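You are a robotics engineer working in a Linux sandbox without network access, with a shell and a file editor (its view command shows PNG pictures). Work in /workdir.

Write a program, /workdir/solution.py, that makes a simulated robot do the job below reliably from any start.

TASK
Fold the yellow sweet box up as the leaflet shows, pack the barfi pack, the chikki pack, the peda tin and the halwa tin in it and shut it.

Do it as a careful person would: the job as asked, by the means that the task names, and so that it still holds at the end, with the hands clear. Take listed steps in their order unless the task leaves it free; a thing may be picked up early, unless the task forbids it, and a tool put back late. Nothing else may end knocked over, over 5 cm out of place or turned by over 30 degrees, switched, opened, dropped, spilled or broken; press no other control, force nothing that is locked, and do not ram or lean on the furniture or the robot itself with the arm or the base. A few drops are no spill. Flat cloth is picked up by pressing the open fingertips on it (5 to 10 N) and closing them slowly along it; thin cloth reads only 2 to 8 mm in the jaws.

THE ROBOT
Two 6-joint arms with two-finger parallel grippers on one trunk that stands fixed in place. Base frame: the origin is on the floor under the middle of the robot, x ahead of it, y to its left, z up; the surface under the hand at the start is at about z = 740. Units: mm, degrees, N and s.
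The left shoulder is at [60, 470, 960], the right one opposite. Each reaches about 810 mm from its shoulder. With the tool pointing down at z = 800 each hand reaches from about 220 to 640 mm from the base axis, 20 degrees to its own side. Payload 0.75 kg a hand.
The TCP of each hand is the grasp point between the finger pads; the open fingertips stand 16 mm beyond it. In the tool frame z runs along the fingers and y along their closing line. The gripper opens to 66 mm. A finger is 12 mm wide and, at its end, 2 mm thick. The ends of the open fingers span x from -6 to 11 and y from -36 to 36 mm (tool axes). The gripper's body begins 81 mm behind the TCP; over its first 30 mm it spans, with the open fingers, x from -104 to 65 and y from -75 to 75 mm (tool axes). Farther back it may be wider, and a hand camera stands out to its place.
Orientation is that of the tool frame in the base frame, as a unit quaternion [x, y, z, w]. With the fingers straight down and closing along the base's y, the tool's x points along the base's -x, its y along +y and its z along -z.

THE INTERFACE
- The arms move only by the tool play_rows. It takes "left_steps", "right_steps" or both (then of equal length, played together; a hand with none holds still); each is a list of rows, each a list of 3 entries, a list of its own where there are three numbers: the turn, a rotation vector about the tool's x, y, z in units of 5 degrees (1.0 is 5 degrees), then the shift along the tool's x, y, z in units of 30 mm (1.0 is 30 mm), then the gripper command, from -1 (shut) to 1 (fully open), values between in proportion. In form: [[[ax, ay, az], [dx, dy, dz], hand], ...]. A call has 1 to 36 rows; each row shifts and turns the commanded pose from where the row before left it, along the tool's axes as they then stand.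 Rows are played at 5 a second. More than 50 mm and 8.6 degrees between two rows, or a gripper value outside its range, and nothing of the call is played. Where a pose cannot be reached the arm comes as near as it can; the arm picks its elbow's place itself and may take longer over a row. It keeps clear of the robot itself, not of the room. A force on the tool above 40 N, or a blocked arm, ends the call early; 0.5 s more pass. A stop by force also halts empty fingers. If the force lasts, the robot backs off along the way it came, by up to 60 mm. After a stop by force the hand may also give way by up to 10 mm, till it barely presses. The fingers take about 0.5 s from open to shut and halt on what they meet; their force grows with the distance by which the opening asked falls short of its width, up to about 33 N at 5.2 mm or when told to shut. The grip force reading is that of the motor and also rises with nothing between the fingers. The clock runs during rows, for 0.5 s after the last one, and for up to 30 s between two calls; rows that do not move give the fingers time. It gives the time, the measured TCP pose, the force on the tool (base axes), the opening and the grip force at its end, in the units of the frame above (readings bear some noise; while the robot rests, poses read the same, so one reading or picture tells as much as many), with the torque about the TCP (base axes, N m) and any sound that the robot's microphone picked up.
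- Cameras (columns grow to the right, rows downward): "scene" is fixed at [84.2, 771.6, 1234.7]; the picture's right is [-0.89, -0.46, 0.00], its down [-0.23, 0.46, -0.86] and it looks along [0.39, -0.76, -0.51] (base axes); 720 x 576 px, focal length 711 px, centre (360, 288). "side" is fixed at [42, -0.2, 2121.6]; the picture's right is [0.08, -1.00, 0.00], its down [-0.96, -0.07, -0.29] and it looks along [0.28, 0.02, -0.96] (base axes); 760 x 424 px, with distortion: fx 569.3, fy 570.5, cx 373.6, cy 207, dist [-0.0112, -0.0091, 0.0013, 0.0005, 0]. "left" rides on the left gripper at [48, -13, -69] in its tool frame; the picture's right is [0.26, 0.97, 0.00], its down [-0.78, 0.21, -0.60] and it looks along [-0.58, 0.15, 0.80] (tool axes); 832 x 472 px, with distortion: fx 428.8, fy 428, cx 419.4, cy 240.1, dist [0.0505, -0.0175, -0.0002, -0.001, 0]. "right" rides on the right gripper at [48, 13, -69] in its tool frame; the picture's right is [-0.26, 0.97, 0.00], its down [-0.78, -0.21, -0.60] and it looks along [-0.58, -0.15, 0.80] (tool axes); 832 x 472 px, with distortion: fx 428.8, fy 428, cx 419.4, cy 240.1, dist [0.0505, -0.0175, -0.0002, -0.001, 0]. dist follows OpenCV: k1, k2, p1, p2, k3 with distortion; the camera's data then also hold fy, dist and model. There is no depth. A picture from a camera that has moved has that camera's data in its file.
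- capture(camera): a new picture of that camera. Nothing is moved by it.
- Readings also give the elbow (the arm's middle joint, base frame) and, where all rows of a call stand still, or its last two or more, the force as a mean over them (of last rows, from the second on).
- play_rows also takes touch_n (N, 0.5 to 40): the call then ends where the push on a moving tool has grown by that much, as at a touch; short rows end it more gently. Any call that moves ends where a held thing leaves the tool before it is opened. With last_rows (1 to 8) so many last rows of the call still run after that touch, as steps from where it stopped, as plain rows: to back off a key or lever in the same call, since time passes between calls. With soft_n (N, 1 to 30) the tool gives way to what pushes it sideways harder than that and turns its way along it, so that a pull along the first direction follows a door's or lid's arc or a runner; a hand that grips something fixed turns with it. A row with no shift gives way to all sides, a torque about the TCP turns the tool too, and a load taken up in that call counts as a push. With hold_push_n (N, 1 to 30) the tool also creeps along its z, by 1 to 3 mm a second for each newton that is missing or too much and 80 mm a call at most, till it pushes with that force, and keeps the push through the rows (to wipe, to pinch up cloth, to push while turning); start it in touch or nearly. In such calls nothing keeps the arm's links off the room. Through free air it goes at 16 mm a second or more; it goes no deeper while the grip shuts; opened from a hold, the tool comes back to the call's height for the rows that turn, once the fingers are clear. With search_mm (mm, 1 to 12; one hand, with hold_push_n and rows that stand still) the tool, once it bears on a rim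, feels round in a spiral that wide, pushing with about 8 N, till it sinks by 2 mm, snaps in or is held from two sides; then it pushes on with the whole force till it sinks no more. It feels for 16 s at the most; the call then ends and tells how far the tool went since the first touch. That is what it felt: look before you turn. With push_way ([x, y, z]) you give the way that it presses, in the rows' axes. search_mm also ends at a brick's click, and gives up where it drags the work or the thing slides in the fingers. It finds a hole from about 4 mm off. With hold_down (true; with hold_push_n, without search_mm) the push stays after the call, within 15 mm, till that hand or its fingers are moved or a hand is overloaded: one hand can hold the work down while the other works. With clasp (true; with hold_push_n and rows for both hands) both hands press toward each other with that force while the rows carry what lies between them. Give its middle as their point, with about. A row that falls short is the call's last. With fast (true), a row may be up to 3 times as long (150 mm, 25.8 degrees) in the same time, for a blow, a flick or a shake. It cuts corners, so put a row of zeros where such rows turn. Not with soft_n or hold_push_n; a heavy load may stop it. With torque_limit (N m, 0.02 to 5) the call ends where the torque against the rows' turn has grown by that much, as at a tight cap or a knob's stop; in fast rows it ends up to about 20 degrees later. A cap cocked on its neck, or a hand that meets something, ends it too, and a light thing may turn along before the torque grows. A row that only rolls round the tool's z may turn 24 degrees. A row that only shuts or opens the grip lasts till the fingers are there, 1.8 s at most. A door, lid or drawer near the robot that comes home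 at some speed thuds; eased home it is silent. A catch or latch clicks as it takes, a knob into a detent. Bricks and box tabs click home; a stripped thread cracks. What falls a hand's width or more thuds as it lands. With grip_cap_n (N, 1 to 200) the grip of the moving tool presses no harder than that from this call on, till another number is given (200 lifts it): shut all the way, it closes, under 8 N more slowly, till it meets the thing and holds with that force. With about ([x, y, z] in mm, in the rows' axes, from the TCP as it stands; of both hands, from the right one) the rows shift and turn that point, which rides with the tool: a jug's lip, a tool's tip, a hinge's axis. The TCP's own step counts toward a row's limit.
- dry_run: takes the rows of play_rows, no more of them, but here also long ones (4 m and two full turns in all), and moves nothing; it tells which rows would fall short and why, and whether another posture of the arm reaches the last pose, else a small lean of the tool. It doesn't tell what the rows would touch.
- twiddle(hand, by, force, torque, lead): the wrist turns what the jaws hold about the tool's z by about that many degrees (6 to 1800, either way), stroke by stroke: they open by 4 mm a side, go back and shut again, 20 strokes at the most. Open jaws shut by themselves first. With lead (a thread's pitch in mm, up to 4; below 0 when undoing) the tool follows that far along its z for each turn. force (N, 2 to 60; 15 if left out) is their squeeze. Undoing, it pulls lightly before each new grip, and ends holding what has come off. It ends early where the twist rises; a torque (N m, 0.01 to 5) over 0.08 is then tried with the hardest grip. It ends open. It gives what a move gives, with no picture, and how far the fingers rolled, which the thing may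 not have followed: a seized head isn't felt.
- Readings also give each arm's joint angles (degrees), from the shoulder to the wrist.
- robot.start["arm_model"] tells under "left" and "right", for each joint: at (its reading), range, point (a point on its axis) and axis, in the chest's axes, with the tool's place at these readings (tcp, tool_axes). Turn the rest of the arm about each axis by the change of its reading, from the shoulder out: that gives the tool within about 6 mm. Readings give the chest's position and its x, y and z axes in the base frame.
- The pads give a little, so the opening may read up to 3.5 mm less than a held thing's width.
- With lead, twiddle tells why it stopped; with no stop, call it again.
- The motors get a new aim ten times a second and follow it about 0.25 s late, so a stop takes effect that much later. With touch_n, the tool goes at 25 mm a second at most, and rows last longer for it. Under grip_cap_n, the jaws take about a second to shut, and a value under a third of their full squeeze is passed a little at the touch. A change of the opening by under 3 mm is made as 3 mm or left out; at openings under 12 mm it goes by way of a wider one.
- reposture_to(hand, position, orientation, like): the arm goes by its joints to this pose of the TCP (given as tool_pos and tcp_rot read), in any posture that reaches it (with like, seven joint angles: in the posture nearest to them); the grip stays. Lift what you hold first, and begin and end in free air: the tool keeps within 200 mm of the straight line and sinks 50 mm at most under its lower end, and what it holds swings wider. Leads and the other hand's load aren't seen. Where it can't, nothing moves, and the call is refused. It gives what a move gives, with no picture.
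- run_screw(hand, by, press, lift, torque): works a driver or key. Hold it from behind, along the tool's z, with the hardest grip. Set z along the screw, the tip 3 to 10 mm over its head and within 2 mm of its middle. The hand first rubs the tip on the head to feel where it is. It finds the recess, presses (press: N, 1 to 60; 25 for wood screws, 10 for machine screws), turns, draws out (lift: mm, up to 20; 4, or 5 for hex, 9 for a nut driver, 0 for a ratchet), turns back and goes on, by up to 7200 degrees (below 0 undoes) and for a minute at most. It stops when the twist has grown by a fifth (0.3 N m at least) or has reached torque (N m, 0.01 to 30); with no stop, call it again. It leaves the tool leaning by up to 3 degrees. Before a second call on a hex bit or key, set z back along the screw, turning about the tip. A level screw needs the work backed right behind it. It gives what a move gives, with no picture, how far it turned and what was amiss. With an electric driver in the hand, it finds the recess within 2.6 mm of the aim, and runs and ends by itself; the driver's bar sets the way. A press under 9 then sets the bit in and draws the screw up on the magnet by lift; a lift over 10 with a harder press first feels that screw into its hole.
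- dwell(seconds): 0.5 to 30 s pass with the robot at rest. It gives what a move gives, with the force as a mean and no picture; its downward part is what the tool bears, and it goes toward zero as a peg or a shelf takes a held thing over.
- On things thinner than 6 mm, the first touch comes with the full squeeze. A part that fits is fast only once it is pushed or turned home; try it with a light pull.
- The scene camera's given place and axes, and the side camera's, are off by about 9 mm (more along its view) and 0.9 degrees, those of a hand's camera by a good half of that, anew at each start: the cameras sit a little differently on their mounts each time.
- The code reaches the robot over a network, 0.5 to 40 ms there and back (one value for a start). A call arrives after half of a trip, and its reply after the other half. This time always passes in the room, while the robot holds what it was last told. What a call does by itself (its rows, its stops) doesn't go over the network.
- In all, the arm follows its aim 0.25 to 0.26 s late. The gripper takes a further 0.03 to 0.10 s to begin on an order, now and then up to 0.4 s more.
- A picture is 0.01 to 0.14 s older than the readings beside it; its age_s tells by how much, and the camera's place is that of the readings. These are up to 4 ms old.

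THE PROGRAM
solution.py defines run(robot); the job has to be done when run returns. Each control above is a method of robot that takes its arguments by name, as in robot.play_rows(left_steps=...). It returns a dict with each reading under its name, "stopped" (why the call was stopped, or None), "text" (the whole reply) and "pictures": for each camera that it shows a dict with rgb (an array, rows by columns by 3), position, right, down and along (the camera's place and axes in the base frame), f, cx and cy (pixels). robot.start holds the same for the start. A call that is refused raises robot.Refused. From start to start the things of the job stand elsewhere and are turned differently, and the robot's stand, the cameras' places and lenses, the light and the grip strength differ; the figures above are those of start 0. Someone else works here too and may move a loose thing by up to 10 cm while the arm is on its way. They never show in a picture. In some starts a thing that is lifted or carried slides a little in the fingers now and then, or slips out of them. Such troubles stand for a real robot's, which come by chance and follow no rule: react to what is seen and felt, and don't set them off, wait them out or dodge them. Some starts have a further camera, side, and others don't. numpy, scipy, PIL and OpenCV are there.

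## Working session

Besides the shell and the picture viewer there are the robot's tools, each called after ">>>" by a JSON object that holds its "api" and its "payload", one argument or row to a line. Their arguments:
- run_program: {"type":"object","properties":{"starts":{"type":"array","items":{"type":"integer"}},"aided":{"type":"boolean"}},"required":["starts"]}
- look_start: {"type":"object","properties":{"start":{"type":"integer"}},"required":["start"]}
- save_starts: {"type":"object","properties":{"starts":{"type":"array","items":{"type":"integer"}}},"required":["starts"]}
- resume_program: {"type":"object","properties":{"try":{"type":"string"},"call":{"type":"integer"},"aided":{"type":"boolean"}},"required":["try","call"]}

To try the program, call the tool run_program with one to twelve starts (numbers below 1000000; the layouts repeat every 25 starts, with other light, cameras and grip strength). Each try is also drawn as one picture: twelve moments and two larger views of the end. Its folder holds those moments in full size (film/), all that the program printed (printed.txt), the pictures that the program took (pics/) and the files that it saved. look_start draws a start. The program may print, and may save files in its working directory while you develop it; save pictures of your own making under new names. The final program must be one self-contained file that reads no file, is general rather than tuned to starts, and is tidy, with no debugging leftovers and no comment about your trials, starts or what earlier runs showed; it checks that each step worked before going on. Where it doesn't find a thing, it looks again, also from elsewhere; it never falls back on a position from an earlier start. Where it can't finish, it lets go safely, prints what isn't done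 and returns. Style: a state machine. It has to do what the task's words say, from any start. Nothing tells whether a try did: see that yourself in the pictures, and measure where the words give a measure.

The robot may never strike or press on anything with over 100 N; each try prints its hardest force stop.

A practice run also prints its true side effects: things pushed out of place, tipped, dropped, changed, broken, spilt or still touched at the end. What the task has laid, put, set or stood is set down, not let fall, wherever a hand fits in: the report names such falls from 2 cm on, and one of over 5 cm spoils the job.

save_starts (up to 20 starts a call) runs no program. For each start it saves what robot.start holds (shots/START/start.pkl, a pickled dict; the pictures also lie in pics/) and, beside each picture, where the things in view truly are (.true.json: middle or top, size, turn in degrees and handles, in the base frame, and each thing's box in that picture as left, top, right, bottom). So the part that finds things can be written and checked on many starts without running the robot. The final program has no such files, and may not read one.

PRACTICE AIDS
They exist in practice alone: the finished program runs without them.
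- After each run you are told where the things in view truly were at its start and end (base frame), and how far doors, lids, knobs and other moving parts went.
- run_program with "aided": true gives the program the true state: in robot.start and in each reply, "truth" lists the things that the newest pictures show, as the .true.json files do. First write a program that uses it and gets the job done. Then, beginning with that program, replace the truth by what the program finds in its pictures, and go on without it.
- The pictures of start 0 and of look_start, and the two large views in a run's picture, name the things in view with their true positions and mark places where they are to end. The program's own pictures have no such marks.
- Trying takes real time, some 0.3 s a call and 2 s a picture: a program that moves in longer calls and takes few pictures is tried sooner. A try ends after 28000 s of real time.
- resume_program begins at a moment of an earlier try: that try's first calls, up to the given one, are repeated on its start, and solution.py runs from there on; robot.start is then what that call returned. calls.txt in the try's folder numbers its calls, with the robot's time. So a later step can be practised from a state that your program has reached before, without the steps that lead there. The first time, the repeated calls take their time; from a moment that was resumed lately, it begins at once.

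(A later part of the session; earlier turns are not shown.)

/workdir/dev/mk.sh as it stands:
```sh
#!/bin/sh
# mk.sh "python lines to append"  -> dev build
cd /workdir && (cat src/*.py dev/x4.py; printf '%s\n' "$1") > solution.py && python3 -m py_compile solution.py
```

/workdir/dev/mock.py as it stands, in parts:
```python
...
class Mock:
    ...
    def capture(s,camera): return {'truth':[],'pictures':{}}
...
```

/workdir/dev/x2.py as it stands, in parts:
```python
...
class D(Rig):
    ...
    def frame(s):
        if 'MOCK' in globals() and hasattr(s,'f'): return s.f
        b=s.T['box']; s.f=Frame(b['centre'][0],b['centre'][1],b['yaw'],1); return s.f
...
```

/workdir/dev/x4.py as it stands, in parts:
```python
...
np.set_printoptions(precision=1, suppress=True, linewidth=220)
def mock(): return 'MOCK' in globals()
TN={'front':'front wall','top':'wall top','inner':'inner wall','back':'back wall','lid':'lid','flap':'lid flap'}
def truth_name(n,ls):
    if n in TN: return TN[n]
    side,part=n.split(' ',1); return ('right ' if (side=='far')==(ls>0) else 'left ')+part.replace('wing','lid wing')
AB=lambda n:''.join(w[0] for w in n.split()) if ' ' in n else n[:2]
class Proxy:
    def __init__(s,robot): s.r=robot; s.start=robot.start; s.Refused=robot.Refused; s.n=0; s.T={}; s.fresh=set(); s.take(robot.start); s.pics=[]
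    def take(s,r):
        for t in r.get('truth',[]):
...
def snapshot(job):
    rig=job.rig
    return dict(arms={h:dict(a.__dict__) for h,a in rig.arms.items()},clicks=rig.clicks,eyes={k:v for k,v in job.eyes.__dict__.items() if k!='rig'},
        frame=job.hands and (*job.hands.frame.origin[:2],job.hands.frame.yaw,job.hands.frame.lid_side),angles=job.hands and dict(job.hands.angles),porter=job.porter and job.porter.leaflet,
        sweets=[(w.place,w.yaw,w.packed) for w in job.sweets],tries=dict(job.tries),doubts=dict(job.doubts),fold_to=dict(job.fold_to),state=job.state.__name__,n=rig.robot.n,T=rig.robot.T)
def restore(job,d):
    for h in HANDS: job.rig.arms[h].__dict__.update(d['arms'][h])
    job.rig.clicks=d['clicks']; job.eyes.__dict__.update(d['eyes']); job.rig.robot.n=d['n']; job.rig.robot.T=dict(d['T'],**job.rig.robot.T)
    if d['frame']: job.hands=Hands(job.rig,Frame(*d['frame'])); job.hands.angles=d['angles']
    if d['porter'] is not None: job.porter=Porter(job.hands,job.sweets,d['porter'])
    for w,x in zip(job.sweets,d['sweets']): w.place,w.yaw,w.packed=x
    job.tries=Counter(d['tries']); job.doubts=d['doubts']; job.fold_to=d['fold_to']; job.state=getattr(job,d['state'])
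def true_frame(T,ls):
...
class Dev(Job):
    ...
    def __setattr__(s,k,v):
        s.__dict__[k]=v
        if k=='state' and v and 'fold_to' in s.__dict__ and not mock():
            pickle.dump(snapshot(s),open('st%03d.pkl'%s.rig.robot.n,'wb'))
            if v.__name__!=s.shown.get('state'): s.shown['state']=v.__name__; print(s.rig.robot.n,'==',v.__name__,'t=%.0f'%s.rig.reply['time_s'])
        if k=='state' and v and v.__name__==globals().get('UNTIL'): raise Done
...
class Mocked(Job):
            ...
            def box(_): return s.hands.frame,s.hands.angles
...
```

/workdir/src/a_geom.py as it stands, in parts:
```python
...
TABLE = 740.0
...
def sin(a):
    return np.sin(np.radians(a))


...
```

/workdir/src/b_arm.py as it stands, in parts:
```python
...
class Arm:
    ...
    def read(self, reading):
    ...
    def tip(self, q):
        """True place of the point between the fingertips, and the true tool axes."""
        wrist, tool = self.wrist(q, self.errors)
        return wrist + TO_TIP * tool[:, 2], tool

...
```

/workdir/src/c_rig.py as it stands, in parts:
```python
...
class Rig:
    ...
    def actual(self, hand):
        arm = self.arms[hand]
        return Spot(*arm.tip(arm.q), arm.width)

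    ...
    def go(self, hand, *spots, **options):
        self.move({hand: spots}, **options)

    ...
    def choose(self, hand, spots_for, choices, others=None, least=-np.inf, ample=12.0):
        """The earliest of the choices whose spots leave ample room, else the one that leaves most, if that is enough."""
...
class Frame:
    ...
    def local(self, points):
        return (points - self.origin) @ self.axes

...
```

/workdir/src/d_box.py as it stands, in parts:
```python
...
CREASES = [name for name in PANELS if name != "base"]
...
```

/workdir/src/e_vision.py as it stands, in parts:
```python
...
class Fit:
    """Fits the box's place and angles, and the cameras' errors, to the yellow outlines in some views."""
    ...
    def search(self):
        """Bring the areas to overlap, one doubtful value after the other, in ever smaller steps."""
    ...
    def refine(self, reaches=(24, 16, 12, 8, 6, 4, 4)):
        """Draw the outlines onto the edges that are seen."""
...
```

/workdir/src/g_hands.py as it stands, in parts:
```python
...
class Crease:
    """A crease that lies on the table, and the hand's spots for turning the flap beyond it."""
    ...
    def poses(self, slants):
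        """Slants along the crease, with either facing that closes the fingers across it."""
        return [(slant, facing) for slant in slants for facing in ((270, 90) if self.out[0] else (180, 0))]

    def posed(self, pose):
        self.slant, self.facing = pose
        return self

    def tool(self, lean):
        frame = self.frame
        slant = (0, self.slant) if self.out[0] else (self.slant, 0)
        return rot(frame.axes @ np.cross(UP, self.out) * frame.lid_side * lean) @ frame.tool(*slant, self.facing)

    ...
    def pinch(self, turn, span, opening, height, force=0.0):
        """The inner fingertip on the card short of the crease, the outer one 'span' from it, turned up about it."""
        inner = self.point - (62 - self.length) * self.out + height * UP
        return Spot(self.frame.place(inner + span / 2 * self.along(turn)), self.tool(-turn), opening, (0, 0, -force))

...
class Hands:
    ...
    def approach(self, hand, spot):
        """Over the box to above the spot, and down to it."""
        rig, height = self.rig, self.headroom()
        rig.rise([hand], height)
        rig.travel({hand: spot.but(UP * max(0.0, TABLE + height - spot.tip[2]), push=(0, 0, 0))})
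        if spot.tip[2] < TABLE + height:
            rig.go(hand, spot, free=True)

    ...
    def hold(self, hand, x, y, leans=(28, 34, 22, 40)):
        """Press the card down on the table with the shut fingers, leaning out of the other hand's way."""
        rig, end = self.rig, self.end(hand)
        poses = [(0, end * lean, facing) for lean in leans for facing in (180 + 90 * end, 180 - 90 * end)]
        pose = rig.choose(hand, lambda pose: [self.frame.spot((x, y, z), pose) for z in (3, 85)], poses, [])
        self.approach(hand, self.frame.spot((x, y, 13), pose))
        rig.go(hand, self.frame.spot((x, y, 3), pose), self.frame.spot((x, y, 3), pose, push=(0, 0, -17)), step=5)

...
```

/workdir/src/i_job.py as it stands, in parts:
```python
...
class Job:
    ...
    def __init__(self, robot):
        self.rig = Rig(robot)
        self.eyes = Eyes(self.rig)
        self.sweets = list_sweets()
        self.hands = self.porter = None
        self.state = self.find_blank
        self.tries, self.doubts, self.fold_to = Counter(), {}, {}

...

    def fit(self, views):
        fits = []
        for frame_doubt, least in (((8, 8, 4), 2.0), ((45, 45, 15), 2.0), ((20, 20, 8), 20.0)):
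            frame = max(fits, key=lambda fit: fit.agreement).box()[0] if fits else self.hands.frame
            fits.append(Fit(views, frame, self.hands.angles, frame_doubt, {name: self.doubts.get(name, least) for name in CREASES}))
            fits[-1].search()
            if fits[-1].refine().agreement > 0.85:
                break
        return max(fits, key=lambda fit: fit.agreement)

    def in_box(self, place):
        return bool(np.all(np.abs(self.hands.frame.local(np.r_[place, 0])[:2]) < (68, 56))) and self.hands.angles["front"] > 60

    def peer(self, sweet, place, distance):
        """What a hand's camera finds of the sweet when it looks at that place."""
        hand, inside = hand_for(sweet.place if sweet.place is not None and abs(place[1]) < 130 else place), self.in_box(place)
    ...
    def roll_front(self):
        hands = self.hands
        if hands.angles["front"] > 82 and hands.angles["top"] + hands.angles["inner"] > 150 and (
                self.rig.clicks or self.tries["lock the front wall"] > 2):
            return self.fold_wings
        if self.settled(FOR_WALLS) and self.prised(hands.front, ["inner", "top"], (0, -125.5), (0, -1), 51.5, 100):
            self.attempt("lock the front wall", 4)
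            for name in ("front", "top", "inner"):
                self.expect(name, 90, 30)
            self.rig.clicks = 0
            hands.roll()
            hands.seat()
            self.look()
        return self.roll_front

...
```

```bash
cd /workdir; python3 - <<'E'
def sub(f,a,b):
    s=open(f).read(); assert s.count(a)==1,(f,a,s.count(a)); open(f,'w').write(s.replace(a,b))
f='src/i_job.py'
s=open(f).read()
i=s.index("    def fit(self, views):"); j=s.index("    def in_box(self, place):")
s=s[:i]+'''    def fit(self, views):
        """The box as the views show it: as expected, else pushed out of place, else folded otherwise."""
        best = None
        for frame_doubt, least in (((8, 8, 4), 2.0), ((45, 45, 15), 2.0), ((20, 20, 8), 20.0)):
            fit = Fit(views, best.box()[0] if best else self.hands.frame, self.hands.angles, frame_doubt,
                      {name: self.doubts.get(name, least) for name in CREASES if name not in self.locked})
            fit.search()
            fit.refine()
            if not best or fit.agreement > best.agreement + 0.04:
                best = fit
            if best.agreement > 0.88:
                break
        return best

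'''+s[j:]
open(f,'w').write(s)
sub(f,"self.tries, self.doubts, self.fold_to = Counter(), {}, {}","self.tries, self.doubts, self.fold_to, self.locked = Counter(), {}, {}, ()")
sub(f,'''> 2):
            return self.fold_wings''','''> 2):
            self.locked = ("front", "top", "inner", "near front ear", "far front ear")
            hands.angles.update(dict.fromkeys(self.locked, 90.0))
            return self.fold_wings''')
sub('dev/x4.py',"fold_to=dict(job.fold_to),","fold_to=dict(job.fold_to),locked=job.locked,")
sub('dev/x4.py',"job.fold_to=d['fold_to'];","job.fold_to=d['fold_to']; job.locked=d.get('locked',());")
sub('dev/x4.py',"and 'fold_to' in s.__dict__","and 'locked' in s.__dict__")
import pickle
d=pickle.load(open('runs/063_start4/look487.pkl','rb'))
print({n:t.get('now') for n,t in d['T'].items() if 'now' in t})
E
dev/mk.sh "" ; python3 dev/mock.py 4 | tail -5
```

```text
{'lid': -1.3, 'back wall': 28.3, 'left lid wing': 94.6, 'left front ear': 89.6, 'left back ear': 86.1, 'lid flap': 61.5, 'front wall': 89.5, 'right lid wing': 96.4, 'wall top': 93.6, 'inner wall': 85.6, 'right back ear': 88.7, 'left side': 89.8, 'right side': 89.7, 'right front ear': 89.6}
DONE 350 t=0 {'bring the box to its place of work': 3}
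```

>>> {"api": "run_program", "payload": {
  "starts": [4,1,7],
  "aided": true
}}

```text
start 4: the program ran to its end; ended at 1394 s after 542 calls; force stops 1, the hardest at 40 N; side effects: none; picture: runs/066_start4/film.png
truly, at the start (base frame, mm): yellow sweet box middle [381.0, -28.0, 741.0], turned 13.0 degrees; barfi pack middle [377.0, -422.0, 751.0], turned -134.0 degrees; yellow sweet box inside top [381.0, -26.0, 743.0], turned 13.0 degrees; chikki pack middle [495.0, -452.0, 750.0], turned -146.0 degrees; peda tin middle [536.0, 279.0, 751.0], turned -115.0 degrees; halwa tin middle [580.0, 379.0, 751.0], turned -88.0 degrees; yellow sweet box lid middle [338.0, 157.0, 741.0], turned to -0.0 degrees (shut 90.0, open 0.0); yellow sweet box back wall middle [359.0, 67.0, 741.0], turned to -0.0 degrees (shut 90.0, open 0.0); yellow sweet box left lid wing middle [243.0, 137.0, 741.0], turned to 0.0 degrees (shut 90.0, open 0.0); yellow sweet box left front ear middle [300.0, -147.0, 741.0], turned to -0.0 degrees (shut 90.0, open 0.0); yellow sweet box left back ear middle [255.0, 42.0, 741.0], turned to 0.0 degrees (shut 90.0, open 0.0); yellow sweet box lid flap middle [318.0, 242.0, 741.0], turned to 0.0 degrees (shut 90.0, open 0.0); yellow sweet box front wall middle [404.0, -122.0, 741.0], turned to -0.0 degrees (shut 90.0, open 0.0); yellow sweet box right lid wing middle [431.0, 182.0, 741.0], turned to 0.0 degrees (shut 90.0, open 0.0); yellow sweet box wall top middle [410.0, -150.0, 741.0], turned to -0.0 degrees (shut 90.0, open 0.0); yellow sweet box inner wall middle [417.0, -178.0, 741.0], turned to -0.0 degrees (shut 90.0, open 0.0)
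truly, at the end (base frame, mm): yellow sweet box middle [373.0, 8.0, 741.0], turned 0.0 degrees; barfi pack middle [405.0, -8.0, 754.0], turned 180.0 degrees; yellow sweet box inside top [373.0, 9.0, 743.0], turned 0.0 degrees; chikki pack middle [334.0, -10.0, 753.0], turned 179.0 degrees; peda tin middle [410.0, 46.0, 754.0], turned -116.0 degrees; halwa tin middle [343.0, 44.0, 754.0], turned -88.0 degrees; yellow sweet box wall top middle [373.0, -61.0, 792.0], turned to 92.8 degrees (shut 90.0, open 0.0); yellow sweet box lid flap middle [373.0, -53.0, 772.0], turned to 87.5 degrees (shut 90.0, open 0.0); yellow sweet box front wall middle [373.0, -64.0, 767.0], turned to 89.5 degrees (shut 90.0, open 0.0); yellow sweet box inner wall middle [373.0, -57.0, 767.0], turned to 86.3 degrees (shut 90.0, open 0.0); yellow sweet box back wall middle [373.0, 80.0, 767.0], turned to 87.5 degrees (shut 90.0, open 0.0); yellow sweet box right front ear middle [425.0, -61.0, 767.0], turned to 89.6 degrees (shut 90.0, open 0.0); yellow sweet box left front ear middle [320.0, -61.0, 767.0], turned to 89.6 degrees (shut 90.0, open 0.0); yellow sweet box left back ear middle [319.0, 76.0, 767.0], turned to 89.4 degrees (shut 90.0, open 0.0); yellow sweet box right back ear middle [426.0, 76.0, 767.0], turned to 89.4 degrees (shut 90.0, open 0.0); yellow sweet box lid middle [373.0, 15.0, 793.0], turned to 92.1 degrees (shut 90.0, open 0.0)
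truly, parts that move: yellow sweet box lid turns from 90 (shut) to 0 (open) degrees: -0 at the start, -1.2 to 92.3 on the way, 92.1 at the end; yellow sweet box back wall turns from 90 (shut) to 0 (open) degrees: -0 at the start, -2.2 to 90.5 on the way, 87.5 at the end; yellow sweet box left lid wing turns from 90 (shut) to 0 (open) degrees: 0 at the start, 0 to 159.3 on the way, 94.4 at the end; yellow sweet box left front ear turns from 90 (shut) to 0 (open) degrees: -0 at the start, -28.4 to 166 on the way, 89.6 at the end; yellow sweet box left back ear turns from 90 (shut) to 0 (open) degrees: 0 at the start, -28.4 to 168.1 on the way, 89.4 at the end; yellow sweet box lid flap turns from 90 (shut) to 0 (open) degrees: 0 at the start, 0 to 113.2 on the way, 87.5 at the end; yellow sweet box front wall turns from 90 (shut) to 0 (open) degrees: -0 at the start, -0.2 to 90.6 on the way, 89.5 at the end; yellow sweet box right lid wing turns from 90 (shut) to 0 (open) degrees: 0 at the start, 0 to 159.8 on the way, 95 at the end
.3 fs=9(10)
166 look 0.90 [396 -29 4] e-1.5,-4.0,-0.2 fs=25(26)
188 look 0.92 [392 -29 2] e-1.6,-4.2,-0.2 fr=3(1) in=-5(-0) fs=84(84) ns=87(87) nfe=-16(-13) nbe=-13(-13)
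188 == fold_ears t=475
203 look 0.92 [393 -28 -1] e-1.8,-4.7,-0.5 fs=81(81) ffe=91(89)
216 look 0.91 [393 -23 2] e-2.0,-4.0,-0.5 ns=81(81) nfe=116(86)
229 look 0.90 [395 -29 -1] e-2.5,-4.3,-0.9 nbe=75(87)
243 look 0.90 [394 -32 1] e-1.9,-4.5,-0.7 fbe=78(89)
243 == roll_front t=633
257 look 0.90 [394 -31 1] e-1.9,-4.3,-0.6 to=8(2) in=4(14)
271 look 0.91 [394 -31 1] e-1.5,-4.5,-0.6 to=14(3) in=11(26)
277 roll >> stopped in row 36 (right hand): the force on the tool passed its limit at 40 N (the readings are from after th
285 look 0.94 [396 -9 4] e-0.9,-4.5,-0.5 fr=46(46) to=20(4) in=39(54)
301 seat >> heard: click, click
309 look 0.99 [396 -5 4] e-2.1,-3.2,-0.5 fr=90(90) to=90(79) in=90(100) fs=89(89) ns=89(89) nfe=117(90)
309 == fold_wings t=786
319 look 0.97 [400 -61 0] e-2.6,-2.6,0.1 nfe=90(90)
333 look 0.98 [399 -62 0] e-1.7,-2.4,-0.7 in=90(87) nw=26(27)
347 look 0.98 [398 -64 1] e-2.6,-2.7,-0.4 to=90(95) fw=7(7) nbe=75(85)
361 look 0.97 [396 -65 2] e-2.5,-3.6,-0.3 in=90(84) fw=27(29)
375 look 0.97 [396 -64 2] e-2.7,-2.5,-0.2 fl=25(25)
406 look 0.99 [398 -64 3] e-2.5,-3.1,-0.1 fl=60(60) fw=95(95) nw=95(94)
406 == raise_lid t=1033
416 look 0.98 [371 15 0] e-0.9,-2.3,-0.8 in=90(86)
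430 look 0.96 [370 9 -0] e-1.4,-3.2,-0.1 ba=29(28)
430 == pack t=1101
433 peer barfi [ 372. -424.] 0.5:[ 373. -425.   46.] e [-3.9 -2.8] 0 z 11.0 t 0
448 look 0.98 [370 9 -0] e-2.3,-2.6,-0.0
451 peer barfi [405.  -7.] 1.7:[402.  -6.   1.] e [-1.7 -3.2] 1 z 14.0 t 0
455 peer chikk [ 491. -455.] 0.5:[ 491. -455.   33.] e [-3.9 -2.7] -1 z 10.0 t 0
469 look 0.98 [370 9 -0] e-1.7,-3.0,-0.1
472 peer chikk [334.  -8.] 1.3:[332.  -9.  -1.] e [-1.1 -2.7] -1 z 13.0 t 0
475 peer peda  [536. 273.] 0.3:[536. 274.  -2.] e [ 0.4 -5.2]  z 11.0 t 0
491 look 0.99 [370 9 -0] e-2.1,-2.8,-0.1
495 peer peda  [400.  46.] 1.3:[400.  46.  54.] e [ 0.3 -4.5]  z 14.0 t 0
500 peer halwa [582. 373.] 0.8:[582. 372.  -6.] e [ 1.5 -6.6]  z 11.0 t 0
515 look 0.98 [370 9 -0] e-1.4,-2.7,-0.2
518 peer halwa [340.  46.] 0.7:[340.  41. -77.] e [-2.  -6.6]  z 14.0 t 0
518 == shut t=1324
542 look 0.92 [371 4 -0] e-2.3,-3.8,-0.4 ba=87(88) li=127(92) fl=91(88) fs=92(90) ns=92(90) nbe=77(89)
DONE 542 t=1394 {'bring the box to its place of work': 4, 'prise up the far side': 2, 'prise up the inner': 2, 'lock the front wall': 2, 'prise up the far wing': 2}

start 1: the program ran to its end; ended at 1031 s after 428 calls; force stops 1, the hardest at 48 N; side effects: none; picture: runs/066_start1/film.png
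truly, at the start (base frame, mm): yellow sweet box middle [462.0, -43.0, 741.0], turned -178.0 degrees; barfi pack middle [406.0, -399.0, 751.0], turned 127.0 degrees; yellow sweet box inside top [462.0, -45.0, 743.0], turned -178.0 degrees; chikki pack middle [589.0, -343.0, 750.0], turned -156.0 degrees; peda tin middle [383.0, 247.0, 751.0], turned 31.0 degrees; halwa tin middle [471.0, 318.0, 751.0], turned -122.0 degrees; yellow sweet box right front ear middle [352.0, 51.0, 741.0], turned to -0.0 degrees (shut 90.0, open 0.0); yellow sweet box wall top middle [458.0, 83.0, 741.0], turned to -0.0 degrees (shut 90.0, open 0.0); yellow sweet box front wall middle [459.0, 54.0, 741.0], turned to -0.0 degrees (shut 90.0, open 0.0); yellow sweet box inner wall middle [458.0, 111.0, 741.0], turned to -0.0 degrees (shut 90.0, open 0.0); yellow sweet box right side middle [355.0, -46.0, 741.0], turned to -0.0 degrees (shut 90.0, open 0.0); yellow sweet box right back ear middle [357.0, -143.0, 741.0], turned to 0.0 degrees (shut 90.0, open 0.0); yellow sweet box right lid wing middle [371.0, -238.0, 741.0], turned to 0.0 degrees (shut 90.0, open 0.0); yellow sweet box back wall middle [464.0, -141.0, 741.0], turned to -0.0 degrees (shut 90.0, open 0.0); yellow sweet box left front ear middle [566.0, 57.0, 741.0], turned to -0.0 degrees (shut 90.0, open 0.0); yellow sweet box lid middle [467.0, -233.0, 741.0], turned to 0.0 degrees (shut 90.0, open 0.0)
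truly, at the end (base frame, mm): yellow sweet box middle [402.0, 18.0, 742.0], turned 180.0 degrees; barfi pack middle [406.0, -399.0, 751.0], turned 127.0 degrees; yellow sweet box inside top [402.0, 17.0, 743.0], turned 180.0 degrees; chikki pack middle [589.0, -343.0, 750.0], turned -156.0 degrees; peda tin middle [373.0, 284.0, 751.0], turned 33.0 degrees; halwa tin middle [471.0, 318.0, 751.0], turned -122.0 degrees; yellow sweet box lid flap middle [401.0, -258.0, 742.0], turned to 0.1 degrees (shut 90.0, open 0.0); yellow sweet box lid middle [401.0, -171.0, 742.0], turned to -0.0 degrees (shut 90.0, open 0.0); yellow sweet box right lid wing middle [305.0, -174.0, 742.0], turned to 0.2 degrees (shut 90.0, open 0.0); yellow sweet box left lid wing middle [497.0, -174.0, 742.0], turned to 0.2 degrees (shut 90.0, open 0.0); yellow sweet box wall top middle [402.0, 87.0, 793.0], turned to 89.4 degrees (shut 90.0, open 0.0); yellow sweet box front wall middle [402.0, 90.0, 767.0], turned to 89.4 degrees (shut 90.0, open 0.0); yellow sweet box right front ear middle [350.0, 87.0, 767.0], turned to 89.6 degrees (shut 90.0, open 0.0); yellow sweet box inner wall middle [402.0, 83.0, 767.0], turned to 89.8 degrees (shut 90.0, open 0.0); yellow sweet box left front ear middle [454.0, 87.0, 767.0], turned to 89.6 degrees (shut 90.0, open 0.0); yellow sweet box back wall middle [402.0, -79.0, 742.0], turned to 0.0 degrees (shut 90.0, open 0.0)
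truly, parts that move: yellow sweet box right front ear turns from 90 (shut) to 0 (open) degrees: -0 at the start, -31.3 to 170.8 on the way, 89.6 at the end; yellow sweet box wall top turns from 90 (shut) to 0 (open) degrees: -0 at the start, -0.1 to 90.9 on the way, 89.4 at the end; yellow sweet box front wall turns from 90 (shut) to 0 (open) degrees: -0 at the start, -0.2 to 90.7 on the way, 89.4 at the end; yellow sweet box inner wall turns from 90 (shut) to 0 (open) degrees: -0 at the start, -0.1 to 129.6 on the way, 89.8 at the end; yellow sweet box right side turns from 90 (shut) to 0 (open) degrees: -0 at the start, -0 to 147.6 on the way, 89.4 at the end; yellow sweet box right back ear turns from 90 (shut) to 0 (open) degrees: 0 at the start, -31.3 to 165.3 on the way, 85.2 at the end; yellow sweet box right lid wing turns from 90 (shut) to 0 (open) degrees: 0 at the start, 0 to 0.2 on the way, 0.2 at the end; yellow sweet box back wall turns from 90 (shut) to 0 (open) degrees: -0 at the start, -0.8 to 0.3 on the way, 0 at the end
4 == calibrate t=8
66 == find_sweets t=164
calibrated 28 rms 1.8 max 3.2
69 peer barfi [ 408. -394.] 0.6:[ 409. -395.  127.] e [2.7 3.7] 0 z 11.0 t 0
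71 peer chikk [ 591. -338.] 0.9:[ 591. -339.   24.] e [2.1 4.5] 0 z 10.0 t 0
73 peer peda  [382. 236.] 0.5:[384. 248.  -5.] e [1.3 1.2]  z 11.0 t 0
75 peer halwa [469. 312.] 0.4:[471. 318.  -5.] e [0.1 0.4]  z 11.0 t 0
80 look 0.92 [463 -41 2] e0.6,2.2,-0.3
80 == fold_sides t=188
82 peer peda  [384. 248.] 0.5:[383. 247. -15.] e [0.2 0.5]  z 11.0 t 0
84 approach >> stopped in row 5 (left hand): the force on the tool passed its limit at 48 N (the readings are from after the 
92 look 0.93 [462 -41 2] e0.3,2.1,-0.3
94 peer peda  [383. 247.] 0.4:[373. 285.  -6.] e [0.2 0.8]  z 11.0 t 0
96 peer peda  [373. 285.] 0.5:[374. 284.  -2.] e [0.5 0.3]  z 11.0 t 0
101 look 0.93 [463 -41 2] e0.7,2.4,-0.3
111 look 0.93 [414 12 2] e0.3,2.0,-0.1
125 look 0.92 [414 12 2] e0.4,2.1,-0.1
139 look 0.92 [415 13 2] e0.7,2.7,0.0
153 look 0.92 [415 13 2] e0.9,2.9,0.1
167 look 0.91 [415 12 2] e0.6,2.5,0.1 ns=19(18)
181 look 0.91 [413 13 2] e0.5,2.7,0.4
189 prise >> stopped in row 9 (left hand): the held thing left the tool; the commanded pose is now the measured one
197 look 0.91 [412 13 4] e1.6,2.4,0.5 fs=21(20)
219 look 0.92 [411 12 4] e1.0,1.7,0.6 in=-4(-0) fs=85(85) ffe=-7(-7) fbe=-7(-7) ns=87(87) nfe=-13(-14) nbe=-14(-14)
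219 == fold_ears t=541
234 look 0.91 [410 9 6] e0.8,2.4,0.6 fs=81(81) ffe=90(89)
247 look 0.92 [410 5 3] e0.3,1.5,-0.2 ns=81(81) nfe=87(89)
260 look 0.91 [409 10 5] e0.4,1.5,0.3 nbe=77(86)
274 look 0.92 [408 12 4] e0.5,2.1,0.6 fbe=78(89)
274 == roll_front t=698
288 look 0.91 [408 11 3] e0.2,1.4,0.5 to=7(1) in=2(13) ns=85(85)
296 prise >> stopped in row 9 (left hand): the held thing left the tool; the commanded pose is now the measured one
305 look 0.93 [408 8 3] e0.5,1.5,0.3 to=12(0) in=11(27)
311 roll >> stopped in row 36 (left hand): the held thing left the tool; the commanded pose is now the measured one
319 look 0.94 [414 -19 1] e0.7,1.8,0.4 fr=45(46) to=19(10) in=61(71)
329 look 0.93 [404 16 1] e0.9,1.4,0.4
345 seat >> heard: click, click
353 look 0.97 [407 13 1] e0.9,0.6,-0.3 fr=90(90) to=70(79) in=60(100) fs=91(91) ns=89(89)
363 look 0.96 [401 25 -0] e0.2,0.3,-0.0
395 look 0.97 [401 26 0] e0.9,0.3,0.3 to=69(85) in=62(94)
427 look 0.98 [402 19 -0] e0.3,1.1,-0.1 to=70(89) in=62(90)
! TROUBLE could not lock the front wall

start 7: the program ran to its end; ended at 911 s after 394 calls; force stops 4, the hardest at 42 N; side effects: none; picture: runs/066_start7/film.png
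truly, at the start (base frame, mm): yellow sweet box middle [424.0, -110.0, 741.0], turned 0.0 degrees; barfi pack middle [273.0, -371.0, 751.0], turned 83.0 degrees; yellow sweet box inside top [424.0, -109.0, 743.0], turned 0.0 degrees; chikki pack middle [479.0, -457.0, 750.0], turned -19.0 degrees; peda tin middle [383.0, 248.0, 751.0], turned -97.0 degrees; halwa tin middle [255.0, 262.0, 751.0], turned -158.0 degrees; yellow sweet box left lid wing middle [329.0, 83.0, 741.0], turned to 0.0 degrees (shut 90.0, open 0.0); yellow sweet box inner wall middle [423.0, -265.0, 741.0], turned to -0.0 degrees (shut 90.0, open 0.0); yellow sweet box wall top middle [423.0, -237.0, 741.0], turned to -0.0 degrees (shut 90.0, open 0.0); yellow sweet box lid middle [425.0, 79.0, 741.0], turned to 0.0 degrees (shut 90.0, open 0.0); yellow sweet box left back ear middle [318.0, -13.0, 741.0], turned to 0.0 degrees (shut 90.0, open 0.0); yellow sweet box left front ear middle [316.0, -207.0, 741.0], turned to -0.0 degrees (shut 90.0, open 0.0); yellow sweet box front wall middle [423.0, -208.0, 741.0], turned to -0.0 degrees (shut 90.0, open 0.0); yellow sweet box lid flap middle [426.0, 166.0, 741.0], turned to 0.0 degrees (shut 90.0, open 0.0); yellow sweet box back wall middle [425.0, -13.0, 741.0], turned to -0.0 degrees (shut 90.0, open 0.0); yellow sweet box right lid wing middle [521.0, 81.0, 741.0], turned to 0.0 degrees (shut 90.0, open 0.0)
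truly, at the end (base frame, mm): yellow sweet box middle [390.0, -35.0, 741.0], turned -2.0 degrees; barfi pack middle [273.0, -371.0, 751.0], turned 83.0 degrees; yellow sweet box inside top [390.0, -34.0, 743.0], turned -2.0 degrees; chikki pack middle [479.0, -457.0, 750.0], turned -19.0 degrees; peda tin middle [378.0, 373.0, 751.0], turned -97.0 degrees; halwa tin middle [478.0, 352.0, 751.0], turned -158.0 degrees; yellow sweet box lid flap middle [400.0, 241.0, 742.0], turned to 0.1 degrees (shut 90.0, open 0.0); yellow sweet box wall top middle [386.0, -155.0, 743.0], turned to 148.9 degrees (shut 90.0, open 0.0); yellow sweet box lid middle [397.0, 154.0, 742.0], turned to -0.0 degrees (shut 90.0, open 0.0); yellow sweet box right front ear middle [474.0, -136.0, 766.0], turned to -3.9 degrees (shut 90.0, open 0.0); yellow sweet box left lid wing middle [301.0, 160.0, 742.0], turned to 0.2 degrees (shut 90.0, open 0.0); yellow sweet box front wall middle [387.0, -133.0, 742.0], turned to 0.1 degrees (shut 90.0, open 0.0); yellow sweet box inner wall middle [387.0, -127.0, 745.0], turned to 31.7 degrees (shut 90.0, open 0.0); yellow sweet box right lid wing middle [493.0, 153.0, 742.0], turned to 0.2 degrees (shut 90.0, open 0.0); yellow sweet box left front ear middle [331.0, -95.0, 771.0], turned to 102.1 degrees (shut 90.0, open 0.0); yellow sweet box back wall middle [394.0, 62.0, 742.0], turned to 0.0 degrees (shut 90.0, open 0.0)
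truly, parts that move: yellow sweet box left lid wing turns from 90 (shut) to 0 (open) degrees: 0 at the start, 0 to 0.3 on the way, 0.2 at the end; yellow sweet box inner wall turns from 90 (shut) to 0 (open) degrees: -0 at the start, -0.1 to 41.2 on the way, 31.7 at the end; yellow sweet box wall top turns from 90 (shut) to 0 (open) degrees: -0 at the start, -0.1 to 148.9 on the way, 148.9 at the end; yellow sweet box lid turns from 90 (shut) to 0 (open) degrees: 0 at the start, -0.4 to 0.2 on the way, -0 at the end; yellow sweet box left back ear turns from 90 (shut) to 0 (open) degrees: 0 at the start, -36.2 to 166.1 on the way, 85.8 at the end; yellow sweet box left front ear turns from 90 (shut) to 0 (open) degrees: -0 at the start, -36.3 to 172 on the way, 102.1 at the end; yellow sweet box front wall turns from 90 (shut) to 0 (open) degrees: -0 at the start, -0.2 to 1.1 on the way, 0.1 at the end; yellow sweet box lid flap turns from 90 (shut) to 0 (open) degrees: 0 at the start, 0 to 0.2 on the way, 0.1 at the end
9 look 0.93 [411 -41 1] e-2.4,-2.1,0.3 ns=20(20)
154 look 0.93 [411 -41 1] e-2.3,-2.3,0.1 fs=7(9)
169 look 0.92 [408 -42 -1] e-2.0,-2.0,0.5 fs=23(23)
191 look 0.93 [405 -43 -2] e-2.2,-1.9,-0.3 fs=84(84) ffe=-4(-3) fbe=-4(-3) ns=87(87) nfe=-0(-16) nbe=-17(-16)
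191 == fold_ears t=469
  !call 195 hands 220 table 78 margin -8 x 329 leaflet 99 fold_ears fold_ear brace
195 brace >> left hand out of reach, approached as far as the arm can: row 11 (row 11: joint 2 at its end (1 is at the shou
204 look 0.88 [390 -39 -3] e-1.2,-2.2,0.0 ffe=85(-3)
210 fold_ear >> stopped in row 20 (right hand): the held thing left the tool; the commanded pose is now the measured one
218 look 0.92 [389 -24 -1] e-1.7,-2.0,0.2 ns=81(81) nfe=93(92)
231 look 0.90 [391 -30 -3] e-1.7,-1.8,-0.3 nbe=81(86)
245 look 0.90 [392 -32 -1] e-2.4,-1.5,-0.1 fs=81(81) fbe=77(87)
245 == roll_front t=616
259 look 0.89 [392 -31 -1] e-1.0,-1.0,-0.0 to=8(2) in=8(16)
283 seat >> stopped in row 2 (left hand): the force on the tool passed its limit at 41 N (the readings are from after the 
  !call 286 hands -11 table 152 margin 25 x 238 leaflet 185 recover look travel
292 look 0.88 [392 -32 -1] e-2.1,-0.9,0.1 to=162(148) in=56(33)
317 wait >> stopped (left hand): the force on the tool passed its limit at 41 N (the readings are from after the stop); th
318 seat >> left hand out of reach, approached as far as the arm can: row 3 (row 3: the arm would meet the other arm; shor
  !call 319 hands -2 table 84 margin 18 x 235 leaflet 141 recover let_go let_go
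  !call 320 hands -10 table 141 margin 18 x 235 leaflet 173 recover look rise
  !call 321 hands -13 table 148 margin 23 x 245 leaflet 185 recover look travel
327 look 0.92 [392 -35 -1] e-1.7,-1.3,-0.3 to=74(148) in=87(33)
351 seat >> stopped in row 2 (left hand): the force on the tool passed its limit at 40 N (the readings are from after the 
  !call 352 hands 5 table 84 margin 18 x 228 leaflet 141 recover let_go let_go
  !call 354 hands -9 table 152 margin 24 x 238 leaflet 185 recover look travel
360 look 0.87 [391 -35 -1] e-1.5,-1.2,-0.4 to=162(148) in=57(32) nfe=95(100)
384 seat >> stopped in row 2 (left hand): the force on the tool passed its limit at 42 N (the readings are from after the 
  !call 385 hands 6 table 84 margin 18 x 226 leaflet 143 recover let_go let_go
  !call 387 hands -10 table 152 margin 24 x 236 leaflet 186 recover look travel
393 look 0.89 [388 -36 -2] e-1.7,-1.1,-0.0 to=79(149) in=91(32) nfe=95(102)
! TROUBLE could not lock the front wall
```

View /workdir/runs/066_start4/film.png

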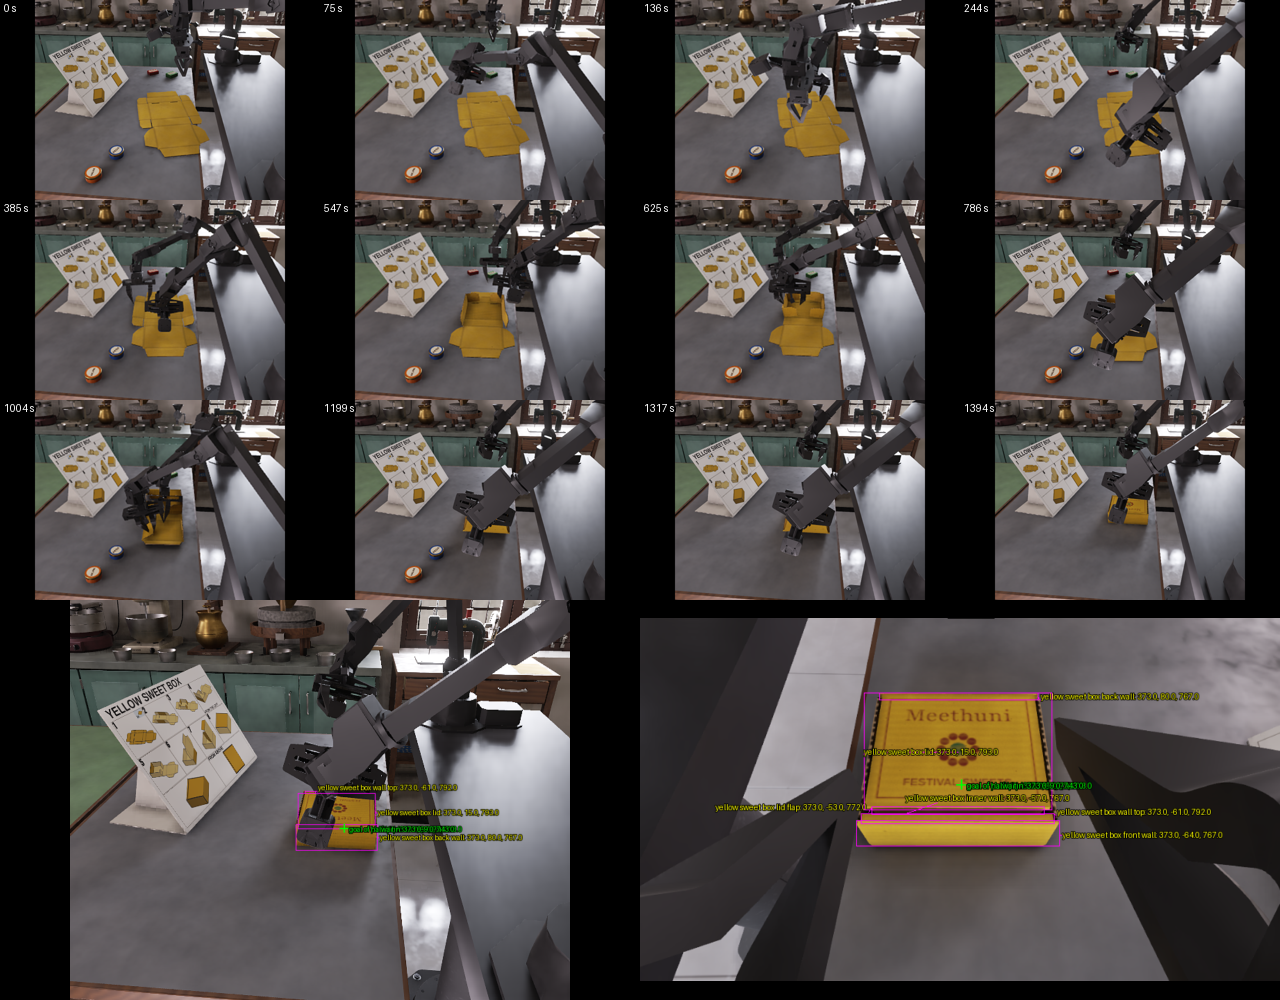

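```bash
cd /workdir; grep -A1 -E "prise" runs/066_start1/log.txt | grep -v "^--" | paste - - | sed 's/fold_sides.//; s/<genexpr>.//; s/prised.//; s/play //; s/  */ /g' | grep -v approach | head -40
```

```text
114 hold l F[ 3 0 -3] w66 g0 r F[-1 0 27] w0 g26	 r e[0.2 0.3 0.9]
117 prise l F[ 1 -2 28] w66 g0 r F[ 0 1 25] w0 g26	 l e[-0.8 -1.2 -0.5]
118 prise l F[-2 2 31] w61 g9 r F[-1 0 26] w0 g25	 l e[-3.4 -1. -0.9]
119 prise l F[-6 3 20] w46 g0 r F[-1 -1 26] w0 g26	 l e[-1.6 -1.7 -5.4]
120 prise l F[ 6 -7 -3] w66 g0 r F[-1 -1 27] w0 g26	 l e[1.3 0.1 0.3]
121 look.rise l F[ 0 -1 -6] w66 g0 r F[ 2 1 -5] w0 g26	 l e[ 1.1 0.2 -0.7] r e[-0.4 -0.4 -3.1]
122 look.travel l F[ 7 -2 -3] w66 g0 r F[ 7 0 -3] w66 g0	 l e[ 0.5 -1.1 -0.6] r e[ 0.3 -0.6 -1. ]
123 capt look.take {'camera': 'left'}	124 capt prised.look.take {'camera': 'right'}
128 hold l F[ 4 -1 -3] w66 g0 r F[ 3 2 27] w0 g26	 r e[1.8 0.4 1.2]
131 prise l F[ 1 0 27] w66 g0 r F[ 2 2 24] w0 g26	 l e[-1.6 -1.6 -1.3]
132 prise l F[-3 5 35] w62 g7 r F[ 2 2 23] w0 g26	 l e[-3.7 -0.5 -0.4]
133 prise l F[-7 5 21] w45 g0 r F[ 2 2 25] w0 g26	 l e[-1.4 -1.7 -4.6]
134 prise l F[ 5 -9 -4] w66 g0 r F[ 1 2 26] w0 g25	 l e[0.9 0. 0.2]
135 look.rise l F[ 2 -2 -4] w66 g0 r F[ 0 1 -6] w0 g26	 l e[1.6 1.1 0.7] r e[-1. 1.4 -3.5]
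136 look.travel l F[ 6 -1 -3] w66 g0 r F[ 6 0 -4] w66 g0	 l e[ 1.4 -0.9 -0.3] r e[-0.2 -1.3 1. ]
137 capt look.take {'camera': 'left'}	138 capt prised.look.take {'camera': 'right'}
142 hold l F[ 4 -1 -2] w66 g0 r F[ 1 -2 28] w0 g26	 r e[1. 1.4 0.5]
145 prise l F[ 2 -3 26] w66 g0 r F[ 1 -1 27] w0 g26	 l e[-1.8 -0.8 -0.9]
146 prise l F[ 0 2 28] w60 g8 r F[-1 -1 28] w0 g26	 l e[-4.4 -0.7 -0.9]
147 prise l F[-7 5 21] w45 g0 r F[-1 -2 28] w0 g25	 l e[-2.2 -0.9 -4.4]
148 prise l F[ 6 -8 -3] w66 g0 r F[-1 -3 29] w0 g26	 l e[-0.4 0.7 0.3]
149 look.rise l F[ 1 -1 -4] w66 g0 r F[ 1 1 -6] w0 g26	 l e[ 0.4 -0. -0.1] r e[-0.3 -0.1 -2.3]
150 look.travel l F[ 8 -1 -3] w66 g0 r F[ 5 0 -3] w66 g0	 l e[ 0.9 -1.3 -0. ] r e[-0.6 0.2 1.5]
151 capt look.take {'camera': 'left'}	152 capt prised.look.take {'camera': 'right'}
156 hold l F[ 5 -1 -2] w66 g0 r F[ 3 1 29] w0 g26	 r e[-1. -0.3 1.1]
159 prise l F[ 1 0 27] w66 g0 r F[ 1 4 26] w0 g25	 l e[-0.2 -0.9 -0.2]
160 prise l F[ 2 -7 11] w58 g1 r F[-1 1 28] w0 g26	 l e[-1.5 -2.3 -1.7]
161 prise l F[-11 9 24] w50 g6 r F[ 1 1 27] w0 g26	 l e[-5.1 -2.3 -2.9]
162 prise l F[ 6 -8 -3] w66 g0 r F[ 0 2 28] w0 g26	 l e[-1.2 1. -0.6]
163 look.rise l F[ 1 0 -5] w66 g0 r F[ 0 1 -5] w0 g26	 l e[-0.3 0.2 -0.5] r e[-1.4 1.9 -3.8]
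164 look.travel l F[ 7 -1 -3] w66 g0 r F[ 7 0 -2] w66 g0	 l e[0.8 1.4 1.7] r e[-0.2 1.4 0.5]
165 capt look.take {'camera': 'left'}	166 capt prised.look.take {'camera': 'right'}
170 hold l F[ 5 -2 -2] w66 g0 r F[-2 -1 24] w0 g24	 r e[0.8 0.7 1.5]
173 prise l F[ 7 -6 29] w66 g0 r F[-1 0 23] w0 g23	 l e[0.3 0.5 1.8]
174 prise l F[11 -9 16] w61 g9 r F[-2 -2 26] w0 g24	 l e[-1.1 -0.4 -0.9]
175 prise l F[ 3 -3 10] w48 g0 r F[-1 0 25] w0 g24	 l e[-5.5 -1.5 -5. ]
176 prise l F[-11 7 0] w66 g0 r F[-2 -1 26] w0 g24	 l e[ 0.8 -0. 1.5]
177 look.rise l F[ 1 -2 -5] w66 g0 r F[ 0 1 -5] w0 g24	 l e[-0. -0.7 -3.9] r e[-1.1 1.2 -3.9]
178 look.travel l F[ 8 0 -3] w66 g0 r F[ 7 0 -4] w66 g0	 l e[-1.1 0.5 -0.3] r e[-0.4 -0.1 -0.4]
179 capt look.take {'camera': 'left'}	180 capt prised.look.take {'camera': 'right'}
```

```bash
cd /workdir; python3 - <<'E'
def sub(f,a,b):
    s=open(f).read(); assert s.count(a)==1,(f,a,s.count(a)); open(f,'w').write(s.replace(a,b))
f='dev/x4.py'
sub(f,"def mock(): return 'MOCK' in globals()","""def mock(): return 'MOCK' in globals()
say=print
def print(*a):
    if mock() or globals().get('LOUD'): say(*a)
    else:
        t=' '.join(map(str,a))
        if t.startswith(('! T','DONE','until')) or 'stopped' in t or 'reach' in t: say(t[:100])
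    if not mock():
        with open('trace.txt','a') as f: say(*a,file=f)""")
E
cat > dev/e25.py <<'E'
RESUME='/workdir/runs/066_start1/st111.pkl'
def tr(job,name):
    R=job.rig.robot; R.fresh=set(); n=truth_name(name,job.hands.frame.lid_side)
    for cam in (job.hands.front,'scene',job.hands.back):
        R.capture(camera=cam)
        if n in R.fresh: return R.T[n]['now']
def prepare(job):
    def exp():
        H=job.hands; rig=job.rig; hand=H.front; arm=rig.arms[hand]
        H.hold(H.back,0,58,(40,34,28))
        for name,side in (('near side',-1),('far side',1)):
            crease=Crease(H.frame,(81.6*side,-45),(side,0),51); length=51
            crease.posed(rig.choose(hand, lambda pose: [crease.posed(pose).pinch(turn, 66, 66, 3) for turn in (-6, 8, 20, 32, 45)],crease.poses((0, -5, 5, -10, 10, -15, 15, -20, 20))))
            say(name,crease.slant,crease.facing)
            H.approach(hand,crease.pinch(-3,66,66,14))
            def lean():
                y=H.frame.local(rig.actual(hand).tool[:,1]+H.frame.origin); y=y*np.sign(y@crease.out); return np.degrees(np.arcsin(y[2]))
            for tilt,cap,force in ((2.6,10,21),(4.5,10,21),(6.5,10,21),(1,10,21),(2.6,16,21),(4.5,16,21),(4.5,6,21),(4.5,10,12),(4.5,16,30)):
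                rig.go(hand,crease.pinch(-tilt,66,66,14),free=True)
                rig.go(hand, crease.pinch(-tilt, 66, 66, 3), crease.pinch(-tilt, 66, 66, 3, force), step=5)
                height = rig.actual(hand).tip[2] - TABLE + 66/2*sin(tilt)+.7; l0=lean()
                rig.go(hand, crease.pinch(-tilt, 66, length + 4, height, force), grip_cap_n=cap)
                w1,g1,l1=arm.width,arm.squeeze,lean(); rig.robot.capture(camera=hand)
                try:
                    rig.go(hand,*[crease.pinch(t,w1+2,length+(4 if t<0 else -4),height,force) for t in (-1,2,6,10)])
                except Stopped as e: say('stop',e)
                say('t%.1f c%d f%d: h%.1f lean %.1f %.1f w%.1f g%.0f -> lean %.1f w%.1f g%.0f flap'%(tilt,cap,force,height,l0,l1,w1,g1,lean(),arm.width,arm.squeeze),tr(job,name))
                rig.go(hand,crease.pinch(10,66,66,height,6),crease.pinch(10,66,66,14),grip_cap_n=200)
    job.state=exp
E
dev/mk.sh "$(cat dev/e25.py)"
```

```text
(no output)
```

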